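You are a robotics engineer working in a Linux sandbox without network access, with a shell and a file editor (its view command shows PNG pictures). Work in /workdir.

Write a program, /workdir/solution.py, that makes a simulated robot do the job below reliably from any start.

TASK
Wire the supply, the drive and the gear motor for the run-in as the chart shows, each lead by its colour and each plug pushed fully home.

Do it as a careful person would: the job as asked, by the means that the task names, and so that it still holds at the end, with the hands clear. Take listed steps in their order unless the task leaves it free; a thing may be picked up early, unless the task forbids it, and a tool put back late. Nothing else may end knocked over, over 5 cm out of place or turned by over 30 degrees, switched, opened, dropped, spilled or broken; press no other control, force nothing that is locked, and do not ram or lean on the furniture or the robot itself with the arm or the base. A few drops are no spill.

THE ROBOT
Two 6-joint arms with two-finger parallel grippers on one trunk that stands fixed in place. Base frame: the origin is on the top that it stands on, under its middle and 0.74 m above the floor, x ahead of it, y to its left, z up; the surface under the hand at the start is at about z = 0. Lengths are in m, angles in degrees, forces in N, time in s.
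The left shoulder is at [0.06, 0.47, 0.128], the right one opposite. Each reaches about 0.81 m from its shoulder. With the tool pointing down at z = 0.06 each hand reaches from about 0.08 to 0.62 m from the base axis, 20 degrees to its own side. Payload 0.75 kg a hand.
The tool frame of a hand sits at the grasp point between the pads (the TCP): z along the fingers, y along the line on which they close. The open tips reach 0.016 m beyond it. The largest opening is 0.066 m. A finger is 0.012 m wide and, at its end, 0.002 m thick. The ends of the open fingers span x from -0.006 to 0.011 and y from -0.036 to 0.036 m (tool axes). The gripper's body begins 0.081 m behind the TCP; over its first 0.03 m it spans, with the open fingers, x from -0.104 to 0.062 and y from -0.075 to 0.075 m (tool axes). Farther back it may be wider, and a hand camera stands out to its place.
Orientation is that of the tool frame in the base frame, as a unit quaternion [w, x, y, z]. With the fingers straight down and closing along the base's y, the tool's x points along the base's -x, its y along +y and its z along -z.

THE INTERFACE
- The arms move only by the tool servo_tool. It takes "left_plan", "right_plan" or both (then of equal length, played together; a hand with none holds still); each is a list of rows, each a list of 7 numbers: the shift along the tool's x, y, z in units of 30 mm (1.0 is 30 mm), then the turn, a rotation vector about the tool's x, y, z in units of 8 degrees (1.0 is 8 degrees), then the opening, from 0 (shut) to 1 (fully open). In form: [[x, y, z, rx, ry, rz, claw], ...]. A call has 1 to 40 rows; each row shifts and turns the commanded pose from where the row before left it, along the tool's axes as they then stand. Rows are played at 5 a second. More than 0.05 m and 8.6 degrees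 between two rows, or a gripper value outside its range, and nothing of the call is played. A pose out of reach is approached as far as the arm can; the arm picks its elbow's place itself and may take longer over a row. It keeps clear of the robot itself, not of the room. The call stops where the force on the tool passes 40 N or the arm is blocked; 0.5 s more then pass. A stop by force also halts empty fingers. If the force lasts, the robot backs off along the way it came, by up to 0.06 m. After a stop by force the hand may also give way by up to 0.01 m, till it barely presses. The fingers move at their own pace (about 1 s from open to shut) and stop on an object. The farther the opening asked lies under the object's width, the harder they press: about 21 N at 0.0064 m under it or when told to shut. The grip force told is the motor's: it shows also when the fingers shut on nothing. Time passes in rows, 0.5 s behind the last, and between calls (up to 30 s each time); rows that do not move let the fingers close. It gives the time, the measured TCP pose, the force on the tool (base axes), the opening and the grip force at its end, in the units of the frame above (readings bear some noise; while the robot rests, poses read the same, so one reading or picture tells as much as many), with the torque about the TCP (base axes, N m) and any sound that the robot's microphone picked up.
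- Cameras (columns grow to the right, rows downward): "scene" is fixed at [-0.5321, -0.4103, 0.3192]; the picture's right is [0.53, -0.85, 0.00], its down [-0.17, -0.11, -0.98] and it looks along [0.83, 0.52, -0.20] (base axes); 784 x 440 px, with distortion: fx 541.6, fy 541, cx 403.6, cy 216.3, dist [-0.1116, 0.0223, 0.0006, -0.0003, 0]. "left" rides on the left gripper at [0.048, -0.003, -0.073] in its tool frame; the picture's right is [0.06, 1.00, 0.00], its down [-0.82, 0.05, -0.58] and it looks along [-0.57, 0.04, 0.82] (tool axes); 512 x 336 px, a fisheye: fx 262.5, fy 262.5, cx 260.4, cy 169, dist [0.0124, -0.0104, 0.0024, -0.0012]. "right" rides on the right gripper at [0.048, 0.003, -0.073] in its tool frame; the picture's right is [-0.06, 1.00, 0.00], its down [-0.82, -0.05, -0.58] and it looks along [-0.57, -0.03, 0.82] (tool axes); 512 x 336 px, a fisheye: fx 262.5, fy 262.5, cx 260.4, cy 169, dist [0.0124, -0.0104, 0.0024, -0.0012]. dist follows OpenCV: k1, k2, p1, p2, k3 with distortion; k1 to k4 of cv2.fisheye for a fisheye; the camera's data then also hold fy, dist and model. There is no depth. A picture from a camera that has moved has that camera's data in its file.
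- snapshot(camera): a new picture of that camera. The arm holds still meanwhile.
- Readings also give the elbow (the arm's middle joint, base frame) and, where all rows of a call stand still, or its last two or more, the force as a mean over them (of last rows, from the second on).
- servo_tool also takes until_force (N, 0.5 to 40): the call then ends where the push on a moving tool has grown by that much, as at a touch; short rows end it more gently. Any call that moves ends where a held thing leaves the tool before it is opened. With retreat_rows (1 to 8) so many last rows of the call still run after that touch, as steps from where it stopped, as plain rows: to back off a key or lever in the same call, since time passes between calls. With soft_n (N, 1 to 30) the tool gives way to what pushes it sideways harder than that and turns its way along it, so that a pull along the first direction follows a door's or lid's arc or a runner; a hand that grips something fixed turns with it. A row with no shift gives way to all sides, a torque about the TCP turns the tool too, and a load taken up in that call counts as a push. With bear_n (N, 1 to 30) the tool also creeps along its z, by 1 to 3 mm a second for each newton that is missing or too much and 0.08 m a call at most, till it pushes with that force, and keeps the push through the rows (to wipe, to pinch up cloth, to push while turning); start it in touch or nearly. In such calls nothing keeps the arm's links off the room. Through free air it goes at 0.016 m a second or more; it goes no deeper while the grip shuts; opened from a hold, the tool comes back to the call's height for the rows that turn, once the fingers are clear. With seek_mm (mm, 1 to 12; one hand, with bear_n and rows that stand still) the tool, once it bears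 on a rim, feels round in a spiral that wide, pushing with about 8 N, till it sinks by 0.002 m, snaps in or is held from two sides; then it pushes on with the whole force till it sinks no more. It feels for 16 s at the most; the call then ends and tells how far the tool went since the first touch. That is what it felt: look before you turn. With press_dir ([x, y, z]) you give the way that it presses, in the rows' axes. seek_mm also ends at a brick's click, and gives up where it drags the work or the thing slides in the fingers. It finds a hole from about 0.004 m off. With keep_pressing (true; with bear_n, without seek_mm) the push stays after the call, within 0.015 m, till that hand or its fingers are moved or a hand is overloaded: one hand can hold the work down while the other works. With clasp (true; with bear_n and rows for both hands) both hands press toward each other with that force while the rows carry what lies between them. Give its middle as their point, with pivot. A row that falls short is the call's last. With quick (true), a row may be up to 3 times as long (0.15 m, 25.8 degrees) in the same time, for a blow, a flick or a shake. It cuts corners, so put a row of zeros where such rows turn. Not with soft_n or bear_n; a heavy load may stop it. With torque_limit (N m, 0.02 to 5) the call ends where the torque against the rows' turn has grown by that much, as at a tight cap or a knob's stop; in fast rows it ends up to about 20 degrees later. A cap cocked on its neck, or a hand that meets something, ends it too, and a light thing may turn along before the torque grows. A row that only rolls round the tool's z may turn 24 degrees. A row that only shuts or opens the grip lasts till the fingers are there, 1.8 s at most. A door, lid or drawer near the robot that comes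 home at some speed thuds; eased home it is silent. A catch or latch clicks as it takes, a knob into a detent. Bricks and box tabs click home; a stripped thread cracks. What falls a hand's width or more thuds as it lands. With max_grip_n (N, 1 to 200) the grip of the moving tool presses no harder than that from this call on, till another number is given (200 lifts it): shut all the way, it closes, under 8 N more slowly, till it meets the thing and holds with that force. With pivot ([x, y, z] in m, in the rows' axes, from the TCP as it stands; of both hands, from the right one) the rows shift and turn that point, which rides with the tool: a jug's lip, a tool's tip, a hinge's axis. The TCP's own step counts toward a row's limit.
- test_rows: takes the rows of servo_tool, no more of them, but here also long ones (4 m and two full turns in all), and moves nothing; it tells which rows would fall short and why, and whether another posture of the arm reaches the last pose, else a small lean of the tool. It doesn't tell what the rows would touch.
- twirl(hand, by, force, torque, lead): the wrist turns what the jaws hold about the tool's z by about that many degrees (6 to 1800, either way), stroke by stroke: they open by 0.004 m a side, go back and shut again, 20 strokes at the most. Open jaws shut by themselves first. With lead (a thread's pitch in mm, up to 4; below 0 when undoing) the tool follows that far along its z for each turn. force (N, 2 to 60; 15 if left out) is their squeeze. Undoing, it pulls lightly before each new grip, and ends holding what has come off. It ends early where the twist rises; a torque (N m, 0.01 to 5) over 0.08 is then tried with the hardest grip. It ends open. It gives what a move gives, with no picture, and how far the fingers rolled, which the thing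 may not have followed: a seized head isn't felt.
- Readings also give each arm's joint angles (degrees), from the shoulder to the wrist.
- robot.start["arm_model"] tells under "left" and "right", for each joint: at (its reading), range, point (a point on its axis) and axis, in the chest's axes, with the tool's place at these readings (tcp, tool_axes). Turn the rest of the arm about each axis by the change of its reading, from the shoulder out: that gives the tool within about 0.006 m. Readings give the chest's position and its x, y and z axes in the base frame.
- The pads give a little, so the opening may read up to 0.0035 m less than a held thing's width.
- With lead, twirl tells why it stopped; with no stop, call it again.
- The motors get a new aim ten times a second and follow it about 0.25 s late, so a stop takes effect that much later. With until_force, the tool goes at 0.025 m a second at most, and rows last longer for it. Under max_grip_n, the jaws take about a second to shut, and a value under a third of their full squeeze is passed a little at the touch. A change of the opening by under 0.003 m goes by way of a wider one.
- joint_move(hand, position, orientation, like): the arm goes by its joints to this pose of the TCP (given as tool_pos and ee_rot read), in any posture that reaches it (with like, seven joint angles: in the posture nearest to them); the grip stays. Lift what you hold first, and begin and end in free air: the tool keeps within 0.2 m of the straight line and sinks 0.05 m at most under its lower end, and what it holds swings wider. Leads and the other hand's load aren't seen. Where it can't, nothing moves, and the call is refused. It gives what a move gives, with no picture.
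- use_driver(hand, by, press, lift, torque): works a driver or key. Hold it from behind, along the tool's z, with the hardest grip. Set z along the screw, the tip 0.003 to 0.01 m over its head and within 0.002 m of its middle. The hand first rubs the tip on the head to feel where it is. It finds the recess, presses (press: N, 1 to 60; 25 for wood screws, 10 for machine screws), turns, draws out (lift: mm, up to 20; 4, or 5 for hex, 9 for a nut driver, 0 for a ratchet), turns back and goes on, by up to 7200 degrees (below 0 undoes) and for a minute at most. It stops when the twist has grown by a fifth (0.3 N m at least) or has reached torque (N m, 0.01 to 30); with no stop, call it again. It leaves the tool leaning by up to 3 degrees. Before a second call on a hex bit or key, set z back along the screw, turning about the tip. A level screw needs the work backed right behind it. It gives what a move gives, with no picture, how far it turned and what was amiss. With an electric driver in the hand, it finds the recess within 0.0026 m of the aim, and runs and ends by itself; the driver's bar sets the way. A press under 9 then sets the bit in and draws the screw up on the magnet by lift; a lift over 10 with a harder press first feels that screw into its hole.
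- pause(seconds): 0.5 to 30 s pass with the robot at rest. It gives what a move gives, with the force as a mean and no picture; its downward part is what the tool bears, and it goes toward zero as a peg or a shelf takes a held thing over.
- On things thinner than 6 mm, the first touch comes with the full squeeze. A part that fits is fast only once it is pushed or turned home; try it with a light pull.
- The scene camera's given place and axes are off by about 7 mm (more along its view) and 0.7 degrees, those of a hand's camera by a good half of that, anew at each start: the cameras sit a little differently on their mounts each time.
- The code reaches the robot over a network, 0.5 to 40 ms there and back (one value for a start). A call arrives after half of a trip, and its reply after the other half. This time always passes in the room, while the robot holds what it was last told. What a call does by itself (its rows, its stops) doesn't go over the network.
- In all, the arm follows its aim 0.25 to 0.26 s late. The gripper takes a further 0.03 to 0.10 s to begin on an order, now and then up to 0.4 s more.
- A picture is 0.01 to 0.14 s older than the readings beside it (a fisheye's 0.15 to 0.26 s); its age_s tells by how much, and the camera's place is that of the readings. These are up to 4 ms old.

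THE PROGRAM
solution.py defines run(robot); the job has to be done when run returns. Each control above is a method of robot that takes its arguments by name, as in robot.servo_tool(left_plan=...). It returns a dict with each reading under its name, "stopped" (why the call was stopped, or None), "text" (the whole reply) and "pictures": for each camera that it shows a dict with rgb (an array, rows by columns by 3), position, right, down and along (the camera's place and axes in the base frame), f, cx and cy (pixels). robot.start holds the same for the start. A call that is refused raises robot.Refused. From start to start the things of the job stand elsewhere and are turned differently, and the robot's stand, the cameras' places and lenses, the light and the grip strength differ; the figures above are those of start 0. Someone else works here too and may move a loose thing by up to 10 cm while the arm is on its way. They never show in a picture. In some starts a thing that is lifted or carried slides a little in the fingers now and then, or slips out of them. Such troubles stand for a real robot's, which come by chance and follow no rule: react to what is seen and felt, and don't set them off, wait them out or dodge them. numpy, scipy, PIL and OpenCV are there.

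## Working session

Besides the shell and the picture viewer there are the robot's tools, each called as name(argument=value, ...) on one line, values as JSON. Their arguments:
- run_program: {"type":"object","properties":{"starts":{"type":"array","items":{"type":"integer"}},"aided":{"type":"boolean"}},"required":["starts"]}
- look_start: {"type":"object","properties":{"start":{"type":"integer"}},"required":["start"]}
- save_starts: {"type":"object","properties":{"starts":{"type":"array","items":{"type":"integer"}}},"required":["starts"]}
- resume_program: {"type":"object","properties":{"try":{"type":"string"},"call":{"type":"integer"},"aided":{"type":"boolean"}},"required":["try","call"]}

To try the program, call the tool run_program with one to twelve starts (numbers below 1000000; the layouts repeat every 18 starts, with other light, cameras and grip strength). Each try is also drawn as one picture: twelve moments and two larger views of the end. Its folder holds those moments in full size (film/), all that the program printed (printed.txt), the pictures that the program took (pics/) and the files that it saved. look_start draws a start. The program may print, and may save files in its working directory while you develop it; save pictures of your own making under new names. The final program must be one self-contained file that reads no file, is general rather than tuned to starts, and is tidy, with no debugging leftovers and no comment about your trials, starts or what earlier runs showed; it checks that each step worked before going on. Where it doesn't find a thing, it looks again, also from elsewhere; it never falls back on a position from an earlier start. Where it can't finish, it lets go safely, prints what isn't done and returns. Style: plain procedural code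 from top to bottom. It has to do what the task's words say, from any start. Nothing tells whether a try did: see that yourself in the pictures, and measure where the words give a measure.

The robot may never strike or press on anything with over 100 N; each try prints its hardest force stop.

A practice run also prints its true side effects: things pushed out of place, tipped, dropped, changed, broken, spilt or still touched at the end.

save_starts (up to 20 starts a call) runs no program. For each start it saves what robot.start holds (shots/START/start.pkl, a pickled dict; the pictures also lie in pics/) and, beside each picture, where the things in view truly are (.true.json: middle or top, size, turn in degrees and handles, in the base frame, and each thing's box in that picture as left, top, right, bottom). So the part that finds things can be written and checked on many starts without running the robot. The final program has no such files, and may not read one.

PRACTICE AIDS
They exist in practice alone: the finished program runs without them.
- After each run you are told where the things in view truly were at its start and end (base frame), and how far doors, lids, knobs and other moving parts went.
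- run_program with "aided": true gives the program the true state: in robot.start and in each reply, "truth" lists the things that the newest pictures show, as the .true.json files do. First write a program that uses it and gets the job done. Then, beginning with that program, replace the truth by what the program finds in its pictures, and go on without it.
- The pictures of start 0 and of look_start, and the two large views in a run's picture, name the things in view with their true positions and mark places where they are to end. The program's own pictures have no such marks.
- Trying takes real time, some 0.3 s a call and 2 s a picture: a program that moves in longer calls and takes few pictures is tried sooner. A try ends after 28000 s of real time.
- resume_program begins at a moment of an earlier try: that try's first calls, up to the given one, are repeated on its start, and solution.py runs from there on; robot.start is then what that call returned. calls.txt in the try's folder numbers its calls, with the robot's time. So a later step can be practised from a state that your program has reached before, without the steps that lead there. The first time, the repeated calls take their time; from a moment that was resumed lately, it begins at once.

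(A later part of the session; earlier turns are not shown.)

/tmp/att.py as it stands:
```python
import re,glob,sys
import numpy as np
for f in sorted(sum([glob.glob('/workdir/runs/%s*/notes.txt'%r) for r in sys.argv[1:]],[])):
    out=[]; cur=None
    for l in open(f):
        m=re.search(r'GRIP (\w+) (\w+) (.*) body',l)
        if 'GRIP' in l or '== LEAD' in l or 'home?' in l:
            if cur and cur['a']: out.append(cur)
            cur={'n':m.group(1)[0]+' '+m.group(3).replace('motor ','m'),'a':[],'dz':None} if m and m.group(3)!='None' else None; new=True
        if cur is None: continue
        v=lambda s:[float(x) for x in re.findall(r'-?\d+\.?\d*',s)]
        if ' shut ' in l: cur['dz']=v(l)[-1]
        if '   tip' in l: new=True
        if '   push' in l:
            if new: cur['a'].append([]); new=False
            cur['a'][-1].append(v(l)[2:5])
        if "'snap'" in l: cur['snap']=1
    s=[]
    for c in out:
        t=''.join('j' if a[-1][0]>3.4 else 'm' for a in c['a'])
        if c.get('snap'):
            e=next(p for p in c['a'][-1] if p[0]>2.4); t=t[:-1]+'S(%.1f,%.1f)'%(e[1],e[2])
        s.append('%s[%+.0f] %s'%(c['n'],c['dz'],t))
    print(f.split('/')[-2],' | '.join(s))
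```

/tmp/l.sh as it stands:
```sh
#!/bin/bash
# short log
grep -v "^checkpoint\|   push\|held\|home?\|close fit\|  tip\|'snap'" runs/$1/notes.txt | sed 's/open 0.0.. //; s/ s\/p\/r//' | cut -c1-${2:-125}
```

run_program(starts=[23,135,103,24,25,26,28,29,30,32,33,34])

```text
start 23: the program ran to its end; ended at 2057 s after 800 calls; force stops 1, the hardest at 40 N; side effects: ri orange lead a is still touched; picture: runs/042_start23/film.png
truly, at the start (base frame, m): red lead middle [0.144, 0.083, 0.004]; red plug middle [0.14, 0.257, 0.008], turned -7.0 degrees; red plug middle [0.101, -0.078, 0.008], turned 148.0 degrees; black lead middle [0.188, -0.071, 0.003]; black plug middle [0.183, 0.108, 0.008], turned 2.0 degrees; black plug middle [0.194, -0.251, 0.008], turned -178.0 degrees; orange lead middle [0.147, -0.022, 0.007]; orange plug middle [0.209, 0.134, 0.011], turned -39.0 degrees; orange plug middle [0.133, -0.197, 0.008], turned 179.0 degrees; green lead middle [0.052, -0.025, 0.003]; green plug middle [0.042, 0.154, 0.008], turned 3.0 degrees; green plug middle [0.062, -0.205, 0.008], turned -177.0 degrees; wiring chart middle [0.44, -0.035, 0.142], turned -104.0 degrees
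truly, at the end (base frame, m): red lead middle [0.147, 0.122, 0.03]; red plug middle [0.222, 0.24, 0.048], turned -89.0 degrees; red plug middle [0.222, 0.022, 0.048], turned -89.0 degrees; black lead middle [0.153, 0.052, 0.025]; black plug middle [0.222, 0.14, 0.048], turned -90.0 degrees; black plug middle [0.198, -0.1, 0.008], turned -168.0 degrees; orange lead middle [0.138, -0.182, 0.023]; orange plug middle [0.21, -0.086, 0.048], turned -6.0 degrees; orange plug middle [0.22, -0.27, 0.048], turned -91.0 degrees; green lead middle [0.134, -0.229, 0.033]; green plug middle [0.221, -0.142, 0.048], turned -90.0 degrees; green plug middle [0.221, -0.328, 0.048], turned -90.0 degrees; wiring chart middle [0.44, -0.035, 0.142], turned -104.0 degrees
(most recent call last):
  File "solution.py", line 2176, in run
    _run(Proxy(robot))
    ~~~~^^^^^^^^^^^^^^
  File "solution.py", line 2093, in run
    wire_up(job)
    ~~~~~~~^^^^^
  File "solution.py", line 2082, in wire_up
    if grip is None or not work_on(job, grip):
                           ~~~~~~~^^^^^^^^^^^
  File "solution.py", line 2007, in work_on
    elif (len(open_sockets(job, colour)) == 1 or pull_through(job, grip, held, end)) and plug_in(job, grip, held):
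                                                                                         ~~~~~~~^^^^^^^^^^^^^^^^^
  File "solution.py", line 1910, in plug_in
    line_up(job, hand, moved(pose, [-0.002, 0, 0]), tip)
    ~~~~~~~^^^^^^^^^^^^^^^^^^^^^^^^^^^^^^^^^^^^^^^^^^^^^
  File "solution.py", line 1808, in line_up
    if not follow(job, hand, [job[hand]["q"] + nudge_for(job, hand, moved(pose, [-back, 0, 0]), tip)], learn=0.35):
           ~~~~~~^^^^^^^^^^^^^^^^^^^^^^^^^^^^^^^^^^^^^^^^^^^^^^^^^^^^^^^^^^^^^^^^^^^^^^^^^^^^^^^^^^^^^^^^^^^^^^^^^
  File "solution.py", line 387, in follow
    free = send(job, hand, aims[:-1] + [aims[-1] + [0, 0, 0, 0, 0, ROLL_BACK], aims[-1]], opening, rest)
  File "solution.py", line 365, in send
    reply = job["robot"].servo_tool(**{hand + "_plan": np.array(rows[first:first + 40]).tolist()})
  File "solution.py", line 2123, in call
    if s.n > CAP: raise RuntimeError('dev cap on calls')
                  ^^^^^^^^^^^^^^^^^^^^^^^^^^^^^^^^^^^^^^
RuntimeError: dev cap on calls

cpu 142 s, robot time 2057.0, calls 800

start 135: the program ran to its end; ended at 559 s after 319 calls; force stops 0; side effects: none; picture: runs/042_start135/film.png
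truly, at the start (base frame, m): red lead middle [0.041, -0.063, 0.005]; red plug middle [0.108, 0.104, 0.008], turned -23.0 degrees; red plug middle [0.021, -0.24, 0.008], turned -173.0 degrees; black lead middle [0.139, -0.017, 0.004]; black plug middle [0.175, 0.159, 0.008], turned -11.0 degrees; black plug middle [0.092, -0.19, 0.008], turned 162.0 degrees; orange lead middle [0.131, -0.155, 0.004]; orange plug middle [0.212, -0.011, 0.008], turned -52.0 degrees; orange plug middle [0.1, -0.328, 0.008], turned 173.0 degrees; green lead middle [0.063, -0.063, 0.003]; green plug middle [0.057, 0.115, 0.008], turned -1.0 degrees; green plug middle [0.065, -0.24, 0.008], turned 177.0 degrees; wiring chart middle [0.478, -0.042, 0.142], turned -91.0 degrees
truly, at the end (base frame, m): red lead middle [0.144, 0.132, 0.029]; red plug middle [0.222, 0.24, 0.048], turned -89.0 degrees; red plug middle [0.222, 0.022, 0.048], turned -90.0 degrees; black lead middle [0.144, 0.082, 0.032]; black plug middle [0.222, 0.14, 0.048], turned -90.0 degrees; black plug middle [0.222, -0.03, 0.048], turned -89.0 degrees; orange lead middle [0.137, -0.164, 0.033]; orange plug middle [0.219, -0.086, 0.048], turned -90.0 degrees; orange plug middle [0.22, -0.27, 0.048], turned -91.0 degrees; green lead middle [0.135, -0.229, 0.03]; green plug middle [0.221, -0.142, 0.048], turned -90.0 degrees; green plug middle [0.221, -0.328, 0.048], turned -90.0 degrees
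cpu 24 s, robot time 558.7, calls 319

start 103: the program ran to its end; ended at 663 s after 359 calls; force stops 0; side effects: none; picture: runs/042_start103/film.png
truly, at the start (base frame, m): red lead middle [0.111, 0.007, 0.003]; red plug middle [0.103, 0.187, 0.008], turned 3.0 degrees; red plug middle [0.122, -0.173, 0.008], turned -177.0 degrees; black lead middle [0.194, -0.067, 0.003]; black plug middle [0.18, 0.113, 0.008], turned 4.0 degrees; black plug middle [0.207, -0.246, 0.008], turned -176.0 degrees; orange lead middle [0.132, -0.068, 0.003]; orange plug middle [0.125, 0.109, 0.008], turned 2.0 degrees; orange plug middle [0.138, -0.246, 0.008], turned -178.0 degrees; green lead middle [0.047, -0.008, 0.003]; green plug middle [0.068, -0.186, 0.008], turned -173.0 degrees; wiring chart middle [0.512, -0.003, 0.142], turned -84.0 degrees
truly, at the end (base frame, m): red lead middle [0.142, 0.132, 0.029]; red plug middle [0.222, 0.24, 0.048], turned -90.0 degrees; red plug middle [0.222, 0.022, 0.048], turned -90.0 degrees; black lead middle [0.144, 0.079, 0.034]; black plug middle [0.222, 0.14, 0.048], turned -90.0 degrees; black plug middle [0.222, -0.03, 0.048], turned -90.0 degrees; orange lead middle [0.136, -0.176, 0.041]; orange plug middle [0.22, -0.086, 0.048], turned 90.0 degrees; orange plug middle [0.22, -0.27, 0.048], turned 90.0 degrees; green lead middle [0.159, -0.24, 0.025]; green plug middle [0.221, -0.142, 0.048], turned -90.0 degrees; green plug middle [0.221, -0.328, 0.048], turned -90.0 degrees
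cpu 35 s, robot time 662.5, calls 359

start 24: the program ran to its end; ended at 570 s after 327 calls; force stops 0; side effects: none; picture: runs/042_start24/film.png
truly, at the start (base frame, m): red lead middle [0.116, 0.04, 0.003]; red plug middle [0.137, 0.219, 0.008], turned -8.0 degrees; red plug middle [0.095, -0.139, 0.008], turned 173.0 degrees; black lead middle [0.179, 0.036, 0.003]; black plug middle [0.173, 0.216, 0.008], turned 2.0 degrees; black plug middle [0.185, -0.144, 0.008], turned -178.0 degrees; orange lead middle [0.151, -0.041, 0.003]; orange plug middle [0.141, 0.135, 0.008], turned -1.0 degrees; orange plug middle [0.169, -0.218, 0.008], turned -174.0 degrees; green lead middle [0.045, -0.032, 0.003]; green plug middle [0.066, 0.146, 0.008], turned -7.0 degrees; green plug middle [0.024, -0.211, 0.008], turned 173.0 degrees; wiring chart middle [0.498, 0.092, 0.142], turned -99.0 degrees
truly, at the end (base frame, m): red lead middle [0.144, 0.179, 0.027]; red plug middle [0.222, 0.29, 0.048], turned -90.0 degrees; red plug middle [0.222, 0.072, 0.048], turned -89.0 degrees; black lead middle [0.142, 0.129, 0.029]; black plug middle [0.222, 0.19, 0.048], turned -91.0 degrees; black plug middle [0.222, 0.02, 0.048], turned -89.0 degrees; orange lead middle [0.136, -0.138, 0.032]; orange plug middle [0.22, -0.036, 0.048], turned -50.0 degrees; orange plug middle [0.22, -0.22, 0.048], turned -90.0 degrees; green lead middle [0.137, -0.175, 0.027]; green plug middle [0.221, -0.092, 0.048], turned -90.0 degrees; green plug middle [0.221, -0.278, 0.048], turned -90.0 degrees
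cpu 24 s, robot time 570.1, calls 327

start 25: the program ran to its end; ended at 573 s after 333 calls; force stops 0; side effects: none; picture: runs/042_start25/film.png
truly, at the start (base frame, m): red lead middle [0.103, 0.012, 0.003]; red plug middle [0.111, 0.192, 0.008], turned -3.0 degrees; red plug middle [0.086, -0.166, 0.008], turned 172.0 degrees; black lead middle [0.182, 0.021, 0.003]; black plug middle [0.161, 0.199, 0.008], turned 7.0 degrees; black plug middle [0.204, -0.158, 0.008], turned -173.0 degrees; orange lead middle [0.13, -0.093, 0.004]; orange plug middle [0.135, 0.077, 0.008], turned -16.0 degrees; orange plug middle [0.099, -0.254, 0.008], turned 151.0 degrees; green lead middle [0.042, 0.005, 0.003]; green plug middle [0.052, 0.185, 0.008], turned -3.0 degrees; green plug middle [0.032, -0.174, 0.008], turned 177.0 degrees; wiring chart middle [0.522, -0.16, 0.142], turned -89.0 degrees
truly, at the end (base frame, m): red lead middle [0.14, 0.136, 0.036]; red plug middle [0.222, 0.24, 0.048], turned -90.0 degrees; red plug middle [0.222, 0.022, 0.048], turned -91.0 degrees; black lead middle [0.133, 0.065, 0.026]; black plug middle [0.222, 0.14, 0.048], turned -90.0 degrees; black plug middle [0.222, -0.03, 0.048], turned -89.0 degrees; orange lead middle [0.134, -0.179, 0.03]; orange plug middle [0.22, -0.086, 0.049], turned -28.0 degrees; orange plug middle [0.22, -0.27, 0.047], turned -90.0 degrees; green lead middle [0.134, -0.228, 0.034]; green plug middle [0.221, -0.142, 0.048], turned -90.0 degrees; green plug middle [0.222, -0.328, 0.048], turned -90.0 degrees; wiring chart middle [0.522, -0.16, 0.142], turned -89.0 degrees
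cpu 28 s, robot time 573.4, calls 333

start 26: the program ran to its end; ended at 518 s after 319 calls; force stops 0; side effects: none; picture: runs/042_start26/film.png
truly, at the start (base frame, m): red lead middle [0.086, -0.061, 0.003]; red plug middle [0.076, 0.119, 0.008], turned 3.0 degrees; red plug middle [0.096, -0.241, 0.008], turned -177.0 degrees; black lead middle [0.198, 0.023, 0.003]; black plug middle [0.196, 0.203, 0.008], turned 1.0 degrees; black plug middle [0.2, -0.157, 0.008], turned -179.0 degrees; orange lead middle [0.146, -0.107, 0.003]; orange plug middle [0.134, 0.07, 0.008], turned 4.0 degrees; orange plug middle [0.158, -0.285, 0.008], turned -176.0 degrees; green lead middle [0.044, 0.036, 0.003]; green plug middle [0.061, 0.214, 0.008], turned -5.0 degrees; green plug middle [0.028, -0.143, 0.008], turned 175.0 degrees; wiring chart middle [0.513, 0.023, 0.142], turned -93.0 degrees
truly, at the end (base frame, m): red lead middle [0.143, 0.128, 0.028]; red plug middle [0.222, 0.24, 0.048], turned -89.0 degrees; red plug middle [0.222, 0.022, 0.048], turned -90.0 degrees; black lead middle [0.142, 0.078, 0.032]; black plug middle [0.222, 0.14, 0.048], turned -90.0 degrees; black plug middle [0.222, -0.03, 0.048], turned -90.0 degrees; orange lead middle [0.136, -0.184, 0.028]; orange plug middle [0.22, -0.086, 0.048], turned 70.0 degrees; orange plug middle [0.22, -0.27, 0.048], turned -90.0 degrees; green lead middle [0.136, -0.227, 0.03]; green plug middle [0.221, -0.142, 0.048], turned -90.0 degrees; green plug middle [0.221, -0.328, 0.048], turned -90.0 degrees
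cpu 24 s, robot time 518.4, calls 319

start 28: the program ran to its end; ended at 634 s after 382 calls; force stops 0; side effects: none; picture: runs/042_start28/film.png
truly, at the start (base frame, m): red lead middle [0.121, 0.058, 0.003]; red plug middle [0.125, 0.238, 0.008], turned -1.0 degrees; red plug middle [0.117, -0.122, 0.008], turned 179.0 degrees; black lead middle [0.19, -0.01, 0.004]; black plug middle [0.165, 0.167, 0.008], turned 6.0 degrees; black plug middle [0.194, -0.187, 0.008], turned 173.0 degrees; orange lead middle [0.2, -0.145, 0.003]; orange plug middle [0.215, 0.029, 0.008], turned -13.0 degrees; orange plug middle [0.205, -0.321, 0.008], turned -179.0 degrees; green lead middle [0.064, 0.002, 0.003]; green plug middle [0.066, 0.181, 0.008], turned -1.0 degrees; green plug middle [0.062, -0.178, 0.008], turned 179.0 degrees; wiring chart middle [0.471, -0.059, 0.142], turned -99.0 degrees
truly, at the end (base frame, m): red lead middle [0.142, 0.132, 0.029]; red plug middle [0.222, 0.24, 0.048], turned -90.0 degrees; red plug middle [0.222, 0.022, 0.048], turned -90.0 degrees; black lead middle [0.144, 0.078, 0.031]; black plug middle [0.222, 0.14, 0.048], turned -91.0 degrees; black plug middle [0.222, -0.03, 0.048], turned -91.0 degrees; orange lead middle [0.138, -0.174, 0.022]; orange plug middle [0.219, -0.086, 0.049], turned -87.0 degrees; orange plug middle [0.219, -0.27, 0.047], turned -91.0 degrees; green lead middle [0.135, -0.229, 0.031]; green plug middle [0.221, -0.142, 0.047], turned -90.0 degrees; green plug middle [0.222, -0.328, 0.048], turned -90.0 degrees
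cpu 30 s, robot time 633.5, calls 382

start 29: the program ran to its end; ended at 69 s after 22 calls; force stops 0; side effects: none; picture: runs/042_start29/film.png
truly, at the start (base frame, m): red lead middle [0.579, -0.059, 0.003]; red plug middle [0.546, -0.236, 0.008], turned 169.0 degrees; red plug middle [0.615, 0.117, 0.008], turned -11.0 degrees; black lead middle [0.456, 0.03, 0.003]; black plug middle [0.467, -0.149, 0.008], turned -177.0 degrees; black plug middle [0.446, 0.21, 0.008], turned 3.0 degrees; orange lead middle [0.526, 0.01, 0.003]; orange plug middle [0.506, -0.166, 0.008], turned 172.0 degrees; orange plug middle [0.551, 0.186, 0.008], turned -9.0 degrees; green lead middle [0.534, 0.117, 0.005]; green plug middle [0.593, -0.05, 0.008], turned -164.0 degrees; green plug middle [0.482, 0.286, 0.008], turned 15.0 degrees; wiring chart middle [0.165, -0.08, 0.142], turned 87.0 degrees
truly, at the end (base frame, m): red lead middle [0.579, -0.059, 0.003]; red plug middle [0.546, -0.236, 0.008], turned 169.0 degrees; red plug middle [0.615, 0.117, 0.008], turned -11.0 degrees; black lead middle [0.456, 0.03, 0.003]; black plug middle [0.467, -0.149, 0.008], turned -177.0 degrees; black plug middle [0.446, 0.21, 0.008], turned 3.0 degrees; orange lead middle [0.526, 0.01, 0.003]; orange plug middle [0.506, -0.166, 0.008], turned 172.0 degrees; orange plug middle [0.551, 0.186, 0.008], turned -9.0 degrees; green lead middle [0.534, 0.117, 0.005]; green plug middle [0.593, -0.05, 0.008], turned -164.0 degrees; green plug middle [0.482, 0.286, 0.008], turned 15.0 degrees
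Not done: the red lead is not plugged into 24 V.
Not done: the red lead is not plugged into +.
Not done: the black lead is not plugged into 0 V.
Not done: the black lead is not plugged into -.
Not done: the orange lead is not plugged into MOTOR.
Not done: the orange lead is not plugged into motor POWER.
Not done: the green lead is not plugged into ENCODER.
Not done: the green lead is not plugged into motor ENCODER.
cpu 0 s, robot time 69.4, calls 22

start 30: the program ran to its end; ended at 615 s after 358 calls; force stops 0; side effects: none; picture: runs/042_start30/film.png
truly, at the start (base frame, m): red lead middle [0.139, 0.082, 0.003]; red plug middle [0.181, 0.257, 0.008], turned -14.0 degrees; red plug middle [0.097, -0.094, 0.008], turned 167.0 degrees; black lead middle [0.196, -0.06, 0.003]; black plug middle [0.208, 0.12, 0.008], turned -4.0 degrees; black plug middle [0.183, -0.239, 0.008], turned 176.0 degrees; orange lead middle [0.161, -0.078, 0.003]; orange plug middle [0.223, 0.081, 0.008], turned -36.0 degrees; orange plug middle [0.147, -0.254, 0.008], turned -180.0 degrees; green lead middle [0.071, -0.101, 0.003]; green plug middle [0.055, 0.078, 0.008], turned 5.0 degrees; green plug middle [0.087, -0.279, 0.008], turned -175.0 degrees; wiring chart middle [0.499, -0.151, 0.142], turned -78.0 degrees
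truly, at the end (base frame, m): red lead middle [0.138, 0.138, 0.039]; red plug middle [0.222, 0.239, 0.048], turned -89.0 degrees; red plug middle [0.222, 0.023, 0.048], turned -92.0 degrees; black lead middle [0.134, 0.059, 0.024]; black plug middle [0.222, 0.14, 0.048], turned -90.0 degrees; black plug middle [0.222, -0.03, 0.048], turned -90.0 degrees; orange lead middle [0.141, -0.171, 0.022]; orange plug middle [0.22, -0.086, 0.048], turned -90.0 degrees; orange plug middle [0.22, -0.27, 0.048], turned -90.0 degrees; green lead middle [0.134, -0.228, 0.033]; green plug middle [0.221, -0.142, 0.048], turned -90.0 degrees; green plug middle [0.221, -0.328, 0.048], turned -90.0 degrees; wiring chart middle [0.499, -0.151, 0.142], turned -78.0 degrees
cpu 30 s, robot time 614.5, calls 358

start 32: the program ran to its end; ended at 762 s after 458 calls; force stops 0; side effects: none; picture: runs/042_start32/film.png
truly, at the start (base frame, m): red lead middle [0.146, 0.179, 0.003]; red plug middle [0.13, 0.358, 0.008], turned 5.0 degrees; red plug middle [0.163, 0.0, 0.008], turned -175.0 degrees; black lead middle [0.186, 0.069, 0.003]; black plug middle [0.174, 0.249, 0.008], turned 4.0 degrees; black plug middle [0.197, -0.111, 0.008], turned -176.0 degrees; orange lead middle [0.133, -0.001, 0.003]; orange plug middle [0.13, 0.177, 0.008], turned 1.0 degrees; orange plug middle [0.136, -0.179, 0.008], turned -179.0 degrees; green lead middle [0.049, -0.031, 0.003]; green plug middle [0.035, 0.148, 0.008], turned 5.0 degrees; green plug middle [0.063, -0.21, 0.008], turned -175.0 degrees; wiring chart middle [0.535, -0.019, 0.142], turned -103.0 degrees
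truly, at the end (base frame, m): red lead middle [0.141, 0.188, 0.034]; red plug middle [0.222, 0.29, 0.048], turned -90.0 degrees; red plug middle [0.222, 0.072, 0.048], turned -90.0 degrees; black lead middle [0.132, 0.112, 0.032]; black plug middle [0.222, 0.19, 0.048], turned -90.0 degrees; black plug middle [0.222, 0.02, 0.048], turned -90.0 degrees; orange lead middle [0.149, -0.137, 0.03]; orange plug middle [0.22, -0.036, 0.048], turned 90.0 degrees; orange plug middle [0.22, -0.22, 0.048], turned -90.0 degrees; green lead middle [0.134, -0.179, 0.034]; green plug middle [0.221, -0.092, 0.048], turned -90.0 degrees; green plug middle [0.221, -0.278, 0.048], turned -90.0 degrees
cpu 30 s, robot time 761.9, calls 458

start 33: the program ran to its end; ended at 543 s after 325 calls; force stops 0; side effects: none; picture: runs/042_start33/film.png
truly, at the start (base frame, m): red lead middle [0.055, -0.012, 0.003]; red plug middle [0.06, 0.168, 0.008], turned -2.0 degrees; red plug middle [0.05, -0.192, 0.008], turned 178.0 degrees; black lead middle [0.193, -0.037, 0.003]; black plug middle [0.201, 0.143, 0.008], turned -3.0 degrees; black plug middle [0.185, -0.217, 0.008], turned 178.0 degrees; orange lead middle [0.125, 0.005, 0.003]; orange plug middle [0.129, 0.182, 0.008], turned -1.0 degrees; orange plug middle [0.122, -0.173, 0.008], turned 179.0 degrees; green lead middle [0.169, -0.173, 0.003]; green plug middle [0.2, 0.004, 0.008], turned -10.0 degrees; green plug middle [0.138, -0.35, 0.008], turned 170.0 degrees; wiring chart middle [0.481, 0.008, 0.142], turned -98.0 degrees
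truly, at the end (base frame, m): red lead middle [0.144, 0.129, 0.026]; red plug middle [0.222, 0.24, 0.048], turned -90.0 degrees; red plug middle [0.222, 0.022, 0.048], turned -90.0 degrees; black lead middle [0.143, 0.08, 0.029]; black plug middle [0.222, 0.14, 0.048], turned -90.0 degrees; black plug middle [0.222, -0.03, 0.048], turned -91.0 degrees; orange lead middle [0.134, -0.178, 0.03]; orange plug middle [0.22, -0.086, 0.048], turned -88.0 degrees; orange plug middle [0.22, -0.27, 0.048], turned -90.0 degrees; green lead middle [0.135, -0.227, 0.031]; green plug middle [0.222, -0.142, 0.048], turned -90.0 degrees; green plug middle [0.221, -0.328, 0.048], turned -90.0 degrees
cpu 27 s, robot time 543.1, calls 325

start 34: the program ran to its end; ended at 628 s after 359 calls; force stops 0; side effects: none; picture: runs/042_start34/film.png
truly, at the start (base frame, m): red lead middle [0.171, 0.124, 0.003]; red plug middle [0.179, 0.304, 0.008], turned -2.0 degrees; red plug middle [0.163, -0.056, 0.008], turned 178.0 degrees; black lead middle [0.186, -0.078, 0.003]; black plug middle [0.198, 0.098, 0.008], turned -14.0 degrees; black plug middle [0.18, -0.255, 0.008], turned 174.0 degrees; orange lead middle [0.132, -0.067, 0.003]; orange plug middle [0.134, 0.111, 0.008], turned 0.0 degrees; orange plug middle [0.131, -0.244, 0.008], turned 179.0 degrees; green lead middle [0.17, -0.184, 0.004]; green plug middle [0.206, -0.009, 0.008], turned -12.0 degrees; green plug middle [0.14, -0.36, 0.008], turned 170.0 degrees; wiring chart middle [0.467, -0.047, 0.142], turned -92.0 degrees
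truly, at the end (base frame, m): red lead middle [0.141, 0.137, 0.033]; red plug middle [0.222, 0.24, 0.048], turned -90.0 degrees; red plug middle [0.222, 0.022, 0.048], turned -90.0 degrees; black lead middle [0.158, 0.061, 0.029]; black plug middle [0.222, 0.14, 0.048], turned -90.0 degrees; black plug middle [0.222, -0.03, 0.048], turned -105.0 degrees; orange lead middle [0.134, -0.181, 0.03]; orange plug middle [0.22, -0.086, 0.048], turned 178.0 degrees; orange plug middle [0.22, -0.27, 0.048], turned -90.0 degrees; green lead middle [0.145, -0.218, 0.032]; green plug middle [0.221, -0.142, 0.049], turned -90.0 degrees; green plug middle [0.222, -0.328, 0.048], turned -90.0 degrees
cpu 28 s, robot time 628.5, calls 359
```

```bash
cd /workdir; ls runs/042_start29/pics; python3 - <<'E'
from PIL import Image
import glob
fs=sorted(glob.glob('runs/042_start29/pics/*.png'))
sc=[f for f in fs if 'scene' in f]; h=[f for f in fs if 'scene' not in f and '000_' not in f]
W=Image.new('RGB',(784*2,440+336*2))
for i,f in enumerate(sc[:2]): W.paste(Image.open(f),(784*i,0))
for i,f in enumerate(h): W.paste(Image.open(f),(512*(i%2),440+336*(i//2)))
h=[f for f in sorted(glob.glob('runs/042_start23/pics/*.png')) if 'scene' not in f and '000_' not in f][:1]+[f for f in sorted(glob.glob('runs/042_start103/pics/*.png')) if 'scene' not in f and '000_' not in f][:1]
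for i,f in enumerate(h): W.paste(Image.open(f),(1024,440+336*i))
W.save('v/h.png')
E
for s in 23 135 103; do head -6 runs/042_start$s/notes.txt | grep -v check| cut -c1-100; done; cat runs/042_start29/pics/000_scene.json
```

```text
000_left.json
000_left.png
000_right.json
000_right.png
000_scene.json
000_scene.png
007_scene.json
007_scene.png
014_scene.json
014_scene.png
015_left.json
015_left.png
016_right.json
016_right.png
029_left.json
029_left.png
030_right.json
030_right.png
[11] bench [ 0.2254 -0.0604 -0.533 ] chart 24 V
[45] learnt [True, True] [31, 24]
[45] == LEAD red 0 [0, 0, 0, 0] {'red': -1.7, 'black': 1.0, 'orange': 0.4, 'green': -1.2}
[45] GRIP left red 24 V body [-0.096  0.315] 85 s/p/r 0 19 0 open 0.031 cost 0.0
[50] close fit 1.0 [-0.2 -0.   0. ] 0.1
[11] bench [ 0.2104 -0.083   0.4043] chart 24 V
[45] learnt [True, True] [30, 31]
[45] == LEAD red 0 [0, 0, 0, 0] {'red': -3.0, 'black': 2.4, 'orange': -0.9, 'green': -2.6}
[45] GRIP left red 24 V body [-0.128  0.162] 67 s/p/r 0 19 0 open 0.031 cost 0.1
[50] close fit 1.0 [0.1 0.5 0. ] -0.1
[11] bench [ 0.2294 -0.0603  0.8883] chart 24 V
[45] learnt [True, True] [28, 28]
[45] == LEAD green 0 [0, 0, 0, 0] {'red': -1.6, 'black': -1.0, 'orange': 1.8, 'green': -2.9}
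[45] GRIP right green motor ENCODER body [-0.168 -0.126] -83 s/p/r 0 19 -5 open 0.031 cost 0.4
[49] close fit 0.9 [0.8 1.  0. ] 0.5
{"position": [0.6844, -0.2157, 1.0127], "right": [0.694, 0.72, 0.0], "down": [0.6857, -0.661, -0.3048], "along": [-0.2195, 0.2115, -0.9524], "f": 557.9, "cx": 403.6, "cy": 216.3, "fy": 557.3, "dist": [-0.1116, 0.0223, 0.0006, -0.0003, 0], "model": "radial", "age_s": 0.027}
```

```bash
cd /workdir; sh /tmp/l.sh 042_start23 135 | grep -v "survey.*\[\]$" | sed "s/'//g"; python3 /tmp/att.py 042 | sed 's/([-0-9.,]*)//g; s/\[[-+0-9]*\]//g'
```

```text
[11] bench [ 0.2254 -0.0604 -0.533 ] chart 24 V
[45] learnt [True, True] [31, 24]
[45] == LEAD red 0 [0, 0, 0, 0] {red: -1.7, black: 1.0, orange: 0.4, green: -1.2}
[45] GRIP left red 24 V body [-0.096  0.315] 85 0 19 0 cost 0.0
[53] shut 0.0 0.0141 [-0.1  0.2  0.3]
[54] pull [-0.096   0.3141] to [-0.07   0.439  0.14 ] 78 end [-0.133  -0.0174] -> [-0.1171  0.1204] -97
[76] == LEAD red 1 [0, 0, 0, 0] {red: -3.4, black: 1.0, orange: 0.3, green: -1.2}
[78] survey left -0.11 0.06 0 [([-0.092, 0.113], -102, 0, 0.61)]
[78] GRIP left red + body [-0.092  0.113] -102 0 19 0 cost 2.5
[85] shut 0.0 0.0151 [-1.2 -0.1 -0.3]
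[110] == LEAD green 2 [0, 0, 0, 0] {black: 0.4, orange: 0.2, green: -0.5}
[110] GRIP right orange None body [-0.101 -0.128] -85 0 10 0 cost 0.0
[113] not there [([-0.093, -0.119], -143, 0, 1.0), ([-0.025, 0.195], 53, 0, 0.85)]
[113] == LEAD green 2 [0, 0, 1, 0] {black: 0.4, orange: 0.5, green: -0.3}
[113] GRIP right orange None body [-0.093 -0.119] -143 180 10 0 cost 0.0
[120] shut 0.0 0.0143 [-0.2  0.2  0.1]
[121] lay down at [-0.1    -0.1789  0.0184] [90. 10.  0.] 
[128] survey right -0.11 0.21 0 [([-0.102, -0.181], -95, 0, 1.0), ([-0.025, 0.195], 53, 0, 0.6)]
[128] == LEAD green 2 [0, 0, 2, 0] {black: -0.3, orange: 1.2, green: -2.9}
[128] GRIP right green motor ENCODER body [-0.173 -0.144] -86 8 19 -5 cost 1.0
[135] shut 0.0 0.015 [ 0.3 -0.4 -0.1]
[136] pull [-0.1734 -0.144 ] to [-0.07  -0.329  0.115] -78 end [-0.1935  0.2102] -> [-0.1517 -0.0059] 105
[155] == LEAD green 3 [0, 0, 2, 0] {black: -0.3, orange: -0.3, green: -3.0}
[157] survey right -0.13 0.1 -20 [([-0.153, -0.003], 114, 0, 0.95)]
[157] GRIP right green ENCODER body [-0.153 -0.003] 114 0 19 0 cost 0.0
[159] not there [([-0.151, -0.005], 112, 16, 0.89)]
[159] == LEAD green 3 [0, 0, 2, 1] {black: -0.3, orange: -0.3, green: -6.7}
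[159] GRIP right green ENCODER body [-0.151 -0.005] 112 0 19 0 cost 0.7
[161] not there [([-0.152, -0.003], 111, 0, 0.97)]
[161] == LEAD green 3 [0, 0, 2, 2] {black: -0.3, orange: -0.3, green: -6.0}
[161] GRIP right green ENCODER body [-0.152 -0.003] 111 -8 25 0 cost 2.2
[168] shut 0.0 0.0151 [0.4 1.5 0.2]
[190] == LEAD black 4 [0, 0, 2, 0] {black: -0.3, orange: -0.3}
[190] GRIP left black 0 V body [-0.052  0.153] 88 0 9 -5 cost 2.0
[193] no longer in reach [([-0.053, 0.165], 93, 0, 1.0), ([-0.042, -0.19], -88, 0, 1.0)]
[193] == LEAD black 4 [0, 1, 2, 0] {black: -1.0, orange: -0.3}
[193] GRIP left black 0 V body [-0.053  0.165] 93 -8 14 -5 cost 0.9
[200] shut 0.0 0.014 [-1.4  0.1 -1.1]
[201] pull [-0.053   0.1651] to [-0.1    0.259  0.09 ] 0 end [-0.0417 -0.1899] -> [-0.1053  0.0365] -67
[225] == LEAD black 5 [0, 0, 2, 0] {black: -3.1, orange: -0.4}
[237] GRIP right black None cable [-0.05 -0.01] 70 180 0 10 cost 3.9
[241] not there []
[260] == LEAD black 5 [0, 1, 2, 0] {black: -3.1, orange: 0.4}
[279] GRIP right black None cable [-0.046 -0.036] 70 0 15 -10 cost 3.9
[281] not there []
[307] == LEAD black 5 [0, 2, 2, 0] {black: -2.4, orange: 0.2}
[333] GRIP right black None cable [-0.044 -0.004] 90 0 0 -20 cost 4.6
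   !! call 337 stopped in row 5 (right hand): the force on the tool passed its limit at 40 N (the readings are from after the stop); th
[375] == LEAD black 5 [0, 3, 2, 0] {black: -1.7, orange: -0.1}
[413] GRIP right black None cable [-0.34  -0.062] 90 0 0 0 cost 2.3
[416] not there []
[457] == LEAD black 5 [0, 4, 2, 0] {black: -1.0, orange: 0.1}
[500] GRIP right black None cable [-0.34  -0.126] 90 0 0 0 cost 1.6
[502] not there []
[549] == LEAD black 5 [0, 5, 2, 0] {black: -0.3, orange: 0.5}
[599] GRIP right black None cable [-0.34  -0.146] 90 0 0 0 cost 1.7
[602] not there []
[647] == LEAD black 5 [0, 6, 2, 0] {black: 0.4, orange: 0.5}
[697] GRIP right black None cable [-0.34  -0.112] 90 0 0 0 cost 2.8
[700] not there []
[745] == LEAD orange 5 [0, 7, 2, 0] {black: 1.1, orange: 0.5}
[745] GRIP right orange motor POWER body [-0.099 -0.179] -104 8 19 -5 cost 0.6
[753] shut 0.0 0.0139 [-0.3  0.2 -0.3]
[754] pull [-0.0992 -0.1777] to [-0.1   -0.351  0.115] -78 end [-0.1011  0.1246] -> [-0.1048 -0.0203] 86
[775] == LEAD orange 6 [0, 7, 0, 0] {black: 1.1, orange: -3.1}
[785] survey right -0.13 0.1 -20 [([-0.206, -0.026], 162, 0, 1.0)]
[785] GRIP right orange MOTOR body [-0.206 -0.026] 162 0 19 0 cost 0.0
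[792] shut 0.0 0.0141 [ 0.4 -0.4 -0.6]
042_start103 r mENCODER S | r ENCODER S | l 24 V S | l + S | l 0 V S | l - S | r mPOWER S | r MOTOR S
042_start135 l 24 V S | l + S | r mENCODER S | r ENCODER S | r mPOWER S | r MOTOR S | l 0 V S | l - S
042_start23 l 24 V S | l + S | r mENCODER S | r ENCODER S | l 0 V S | r mPOWER S
042_start24 r mENCODER S | r ENCODER S | l 24 V S | l + S | r mPOWER S | r MOTOR S | l 0 V S | l - S
042_start25 r mPOWER S | r MOTOR S | r mENCODER S | r ENCODER S | l 0 V S | l - S | l 24 V S | l + S
042_start26 r mENCODER S | r ENCODER S | l 24 V S | l + S | l 0 V S | l - jS | r mPOWER S | r MOTOR S
042_start28 l 24 V S | l + S | l 0 V S | l - S | r mENCODER S | r ENCODER S | r mPOWER mmmS | r MOTOR S
042_start29 
042_start30 r mENCODER S | r ENCODER S | l 24 V S | l + S | l 0 V S | l - S | r mPOWER S | r MOTOR S
042_start32 r mENCODER S | r ENCODER jjjjjj | r ENCODER S | l 0 V S | r - S | l 24 V S | l + S | r mPOWER S | r MOTOR S
042_start33 l 24 V S | l + S | r mPOWER S | r MOTOR S | r mENCODER S | r ENCODER S | l 0 V S | l - S
042_start34 l 24 V S | l + S | r mPOWER S | r MOTOR S | r mENCODER S | r ENCODER S | l 0 V S | l - mmS
```

View /workdir/v/h.png

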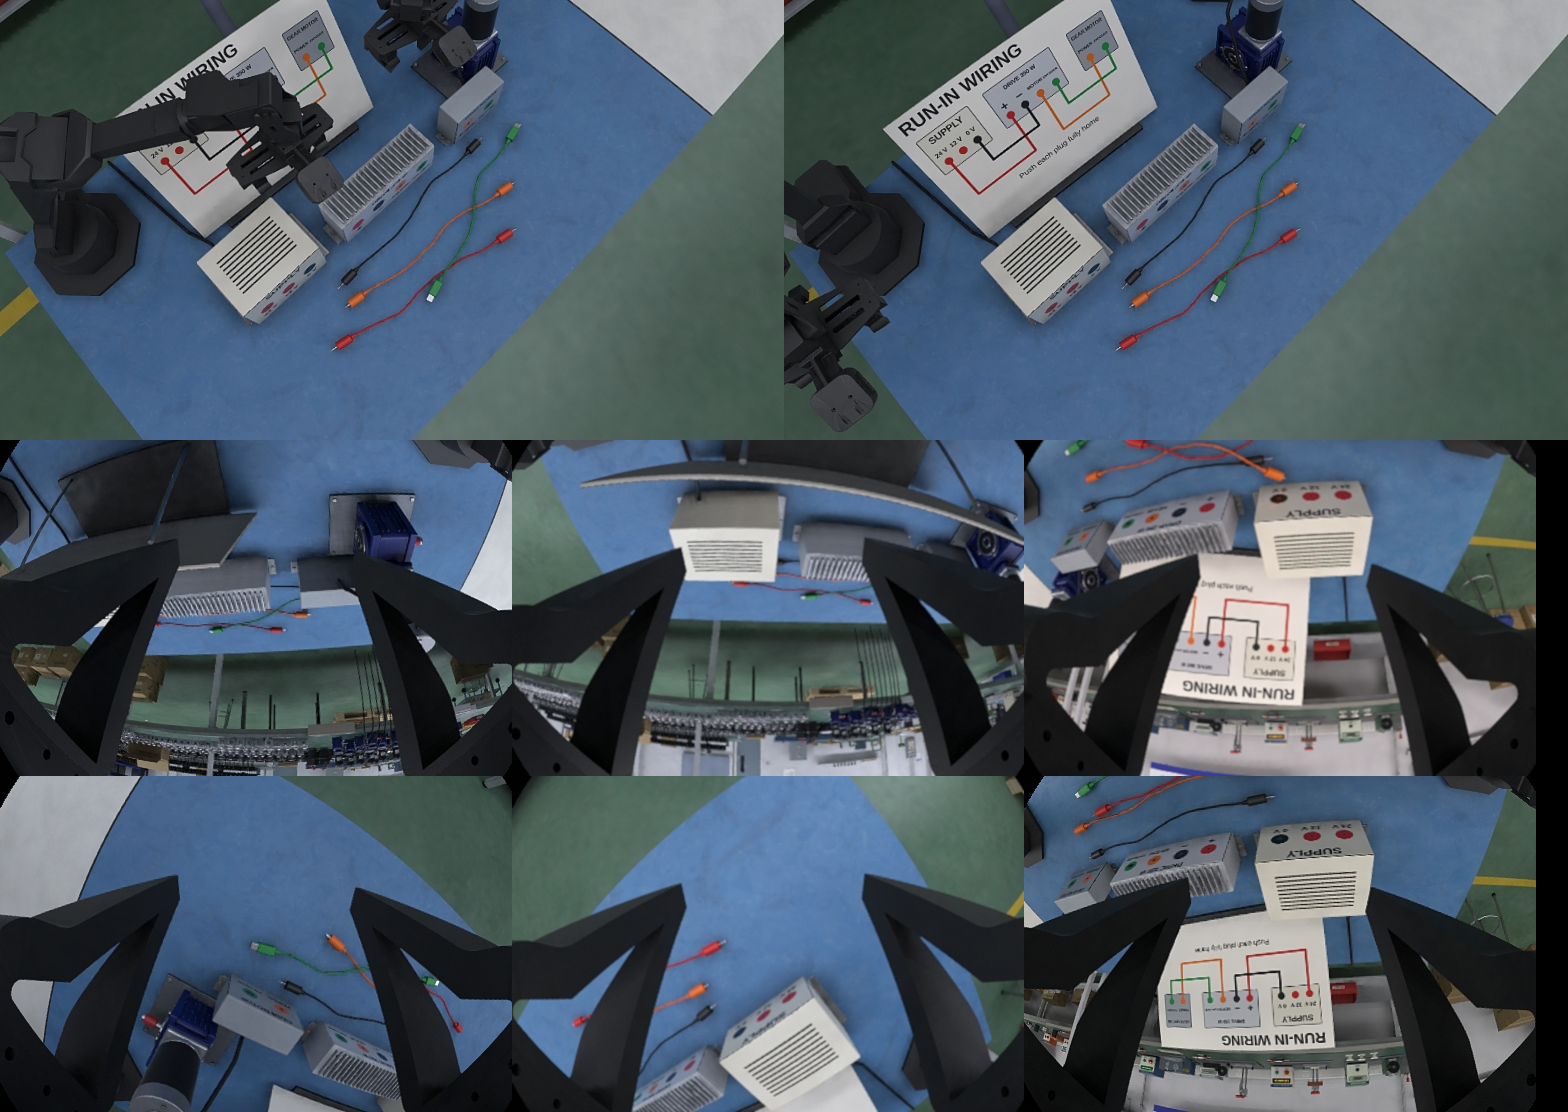

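```bash
cd /workdir; export OMP_NUM_THREADS=1; mkdir -p keep; cp -r runs/042_start29/pics keep/p29; cat /tmp/v2.py; sed -n '/^\[225\] ==/,/^\[260\] ==/p' runs/042_start23/notes.txt | cut -c1-80; grep "call 337" runs/042_start23/notes.txt; timeout 200 python3 /tmp/v2.py 042_start23:225,227,229,231,234,237,241,281,335
```

```text
import sys; sys.path.insert(0,'/workdir/dev')
from lib import *
ims=[]
for spec in sys.argv[1:]:
    run,ns=spec.split(':'); job,V,C=load(run); ns=eval('[%s]'%ns)
    for n in ns:
        v=min(V,key=lambda v:abs(v['n']-n))
        ims.append(label(np.clip(v['rgb'][...,::-1]*1.25,0,255).astype(np.uint8).copy(),'%s %d %s'%(run[4:],v['n'],v['hand'])))
mont(ims,cols=3)
[225] == LEAD black 5 [0, 0, 2, 0] {'black': -3.1, 'orange': -0.4}
[227] survey left -0.11 0.06 0 []
[230] survey right -0.11 0.06 0 []
[233] survey left -0.05 0.06 -20 []
[235] survey left -0.13 0.1 -20 []
[237] survey left -0.11 0.21 0 []
[237] GRIP right black None cable [-0.05 -0.01] 70 s/p/r 180 0 10 open 0.013 cos
[241] not there []
[243] survey right -0.11 0.06 0 []
[246] survey left -0.11 0.06 0 []
[249] survey right -0.11 0.21 0 []
[251] survey right -0.05 0.06 -20 []
[253] survey right -0.13 0.1 -20 []
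[256] survey left -0.11 0.21 0 []
[258] survey left -0.05 0.06 -20 []
[260] survey left -0.13 0.1 -20 []
checkpoint 259
[260] == LEAD black 5 [0, 1, 2, 0] {'black': -3.1, 'orange': 0.4}
   !! call 337 stopped in row 5 (right hand): the force on the tool passed its limit at 40 N (the readings are from after the stop); the commanded pose is now the measured one []
```

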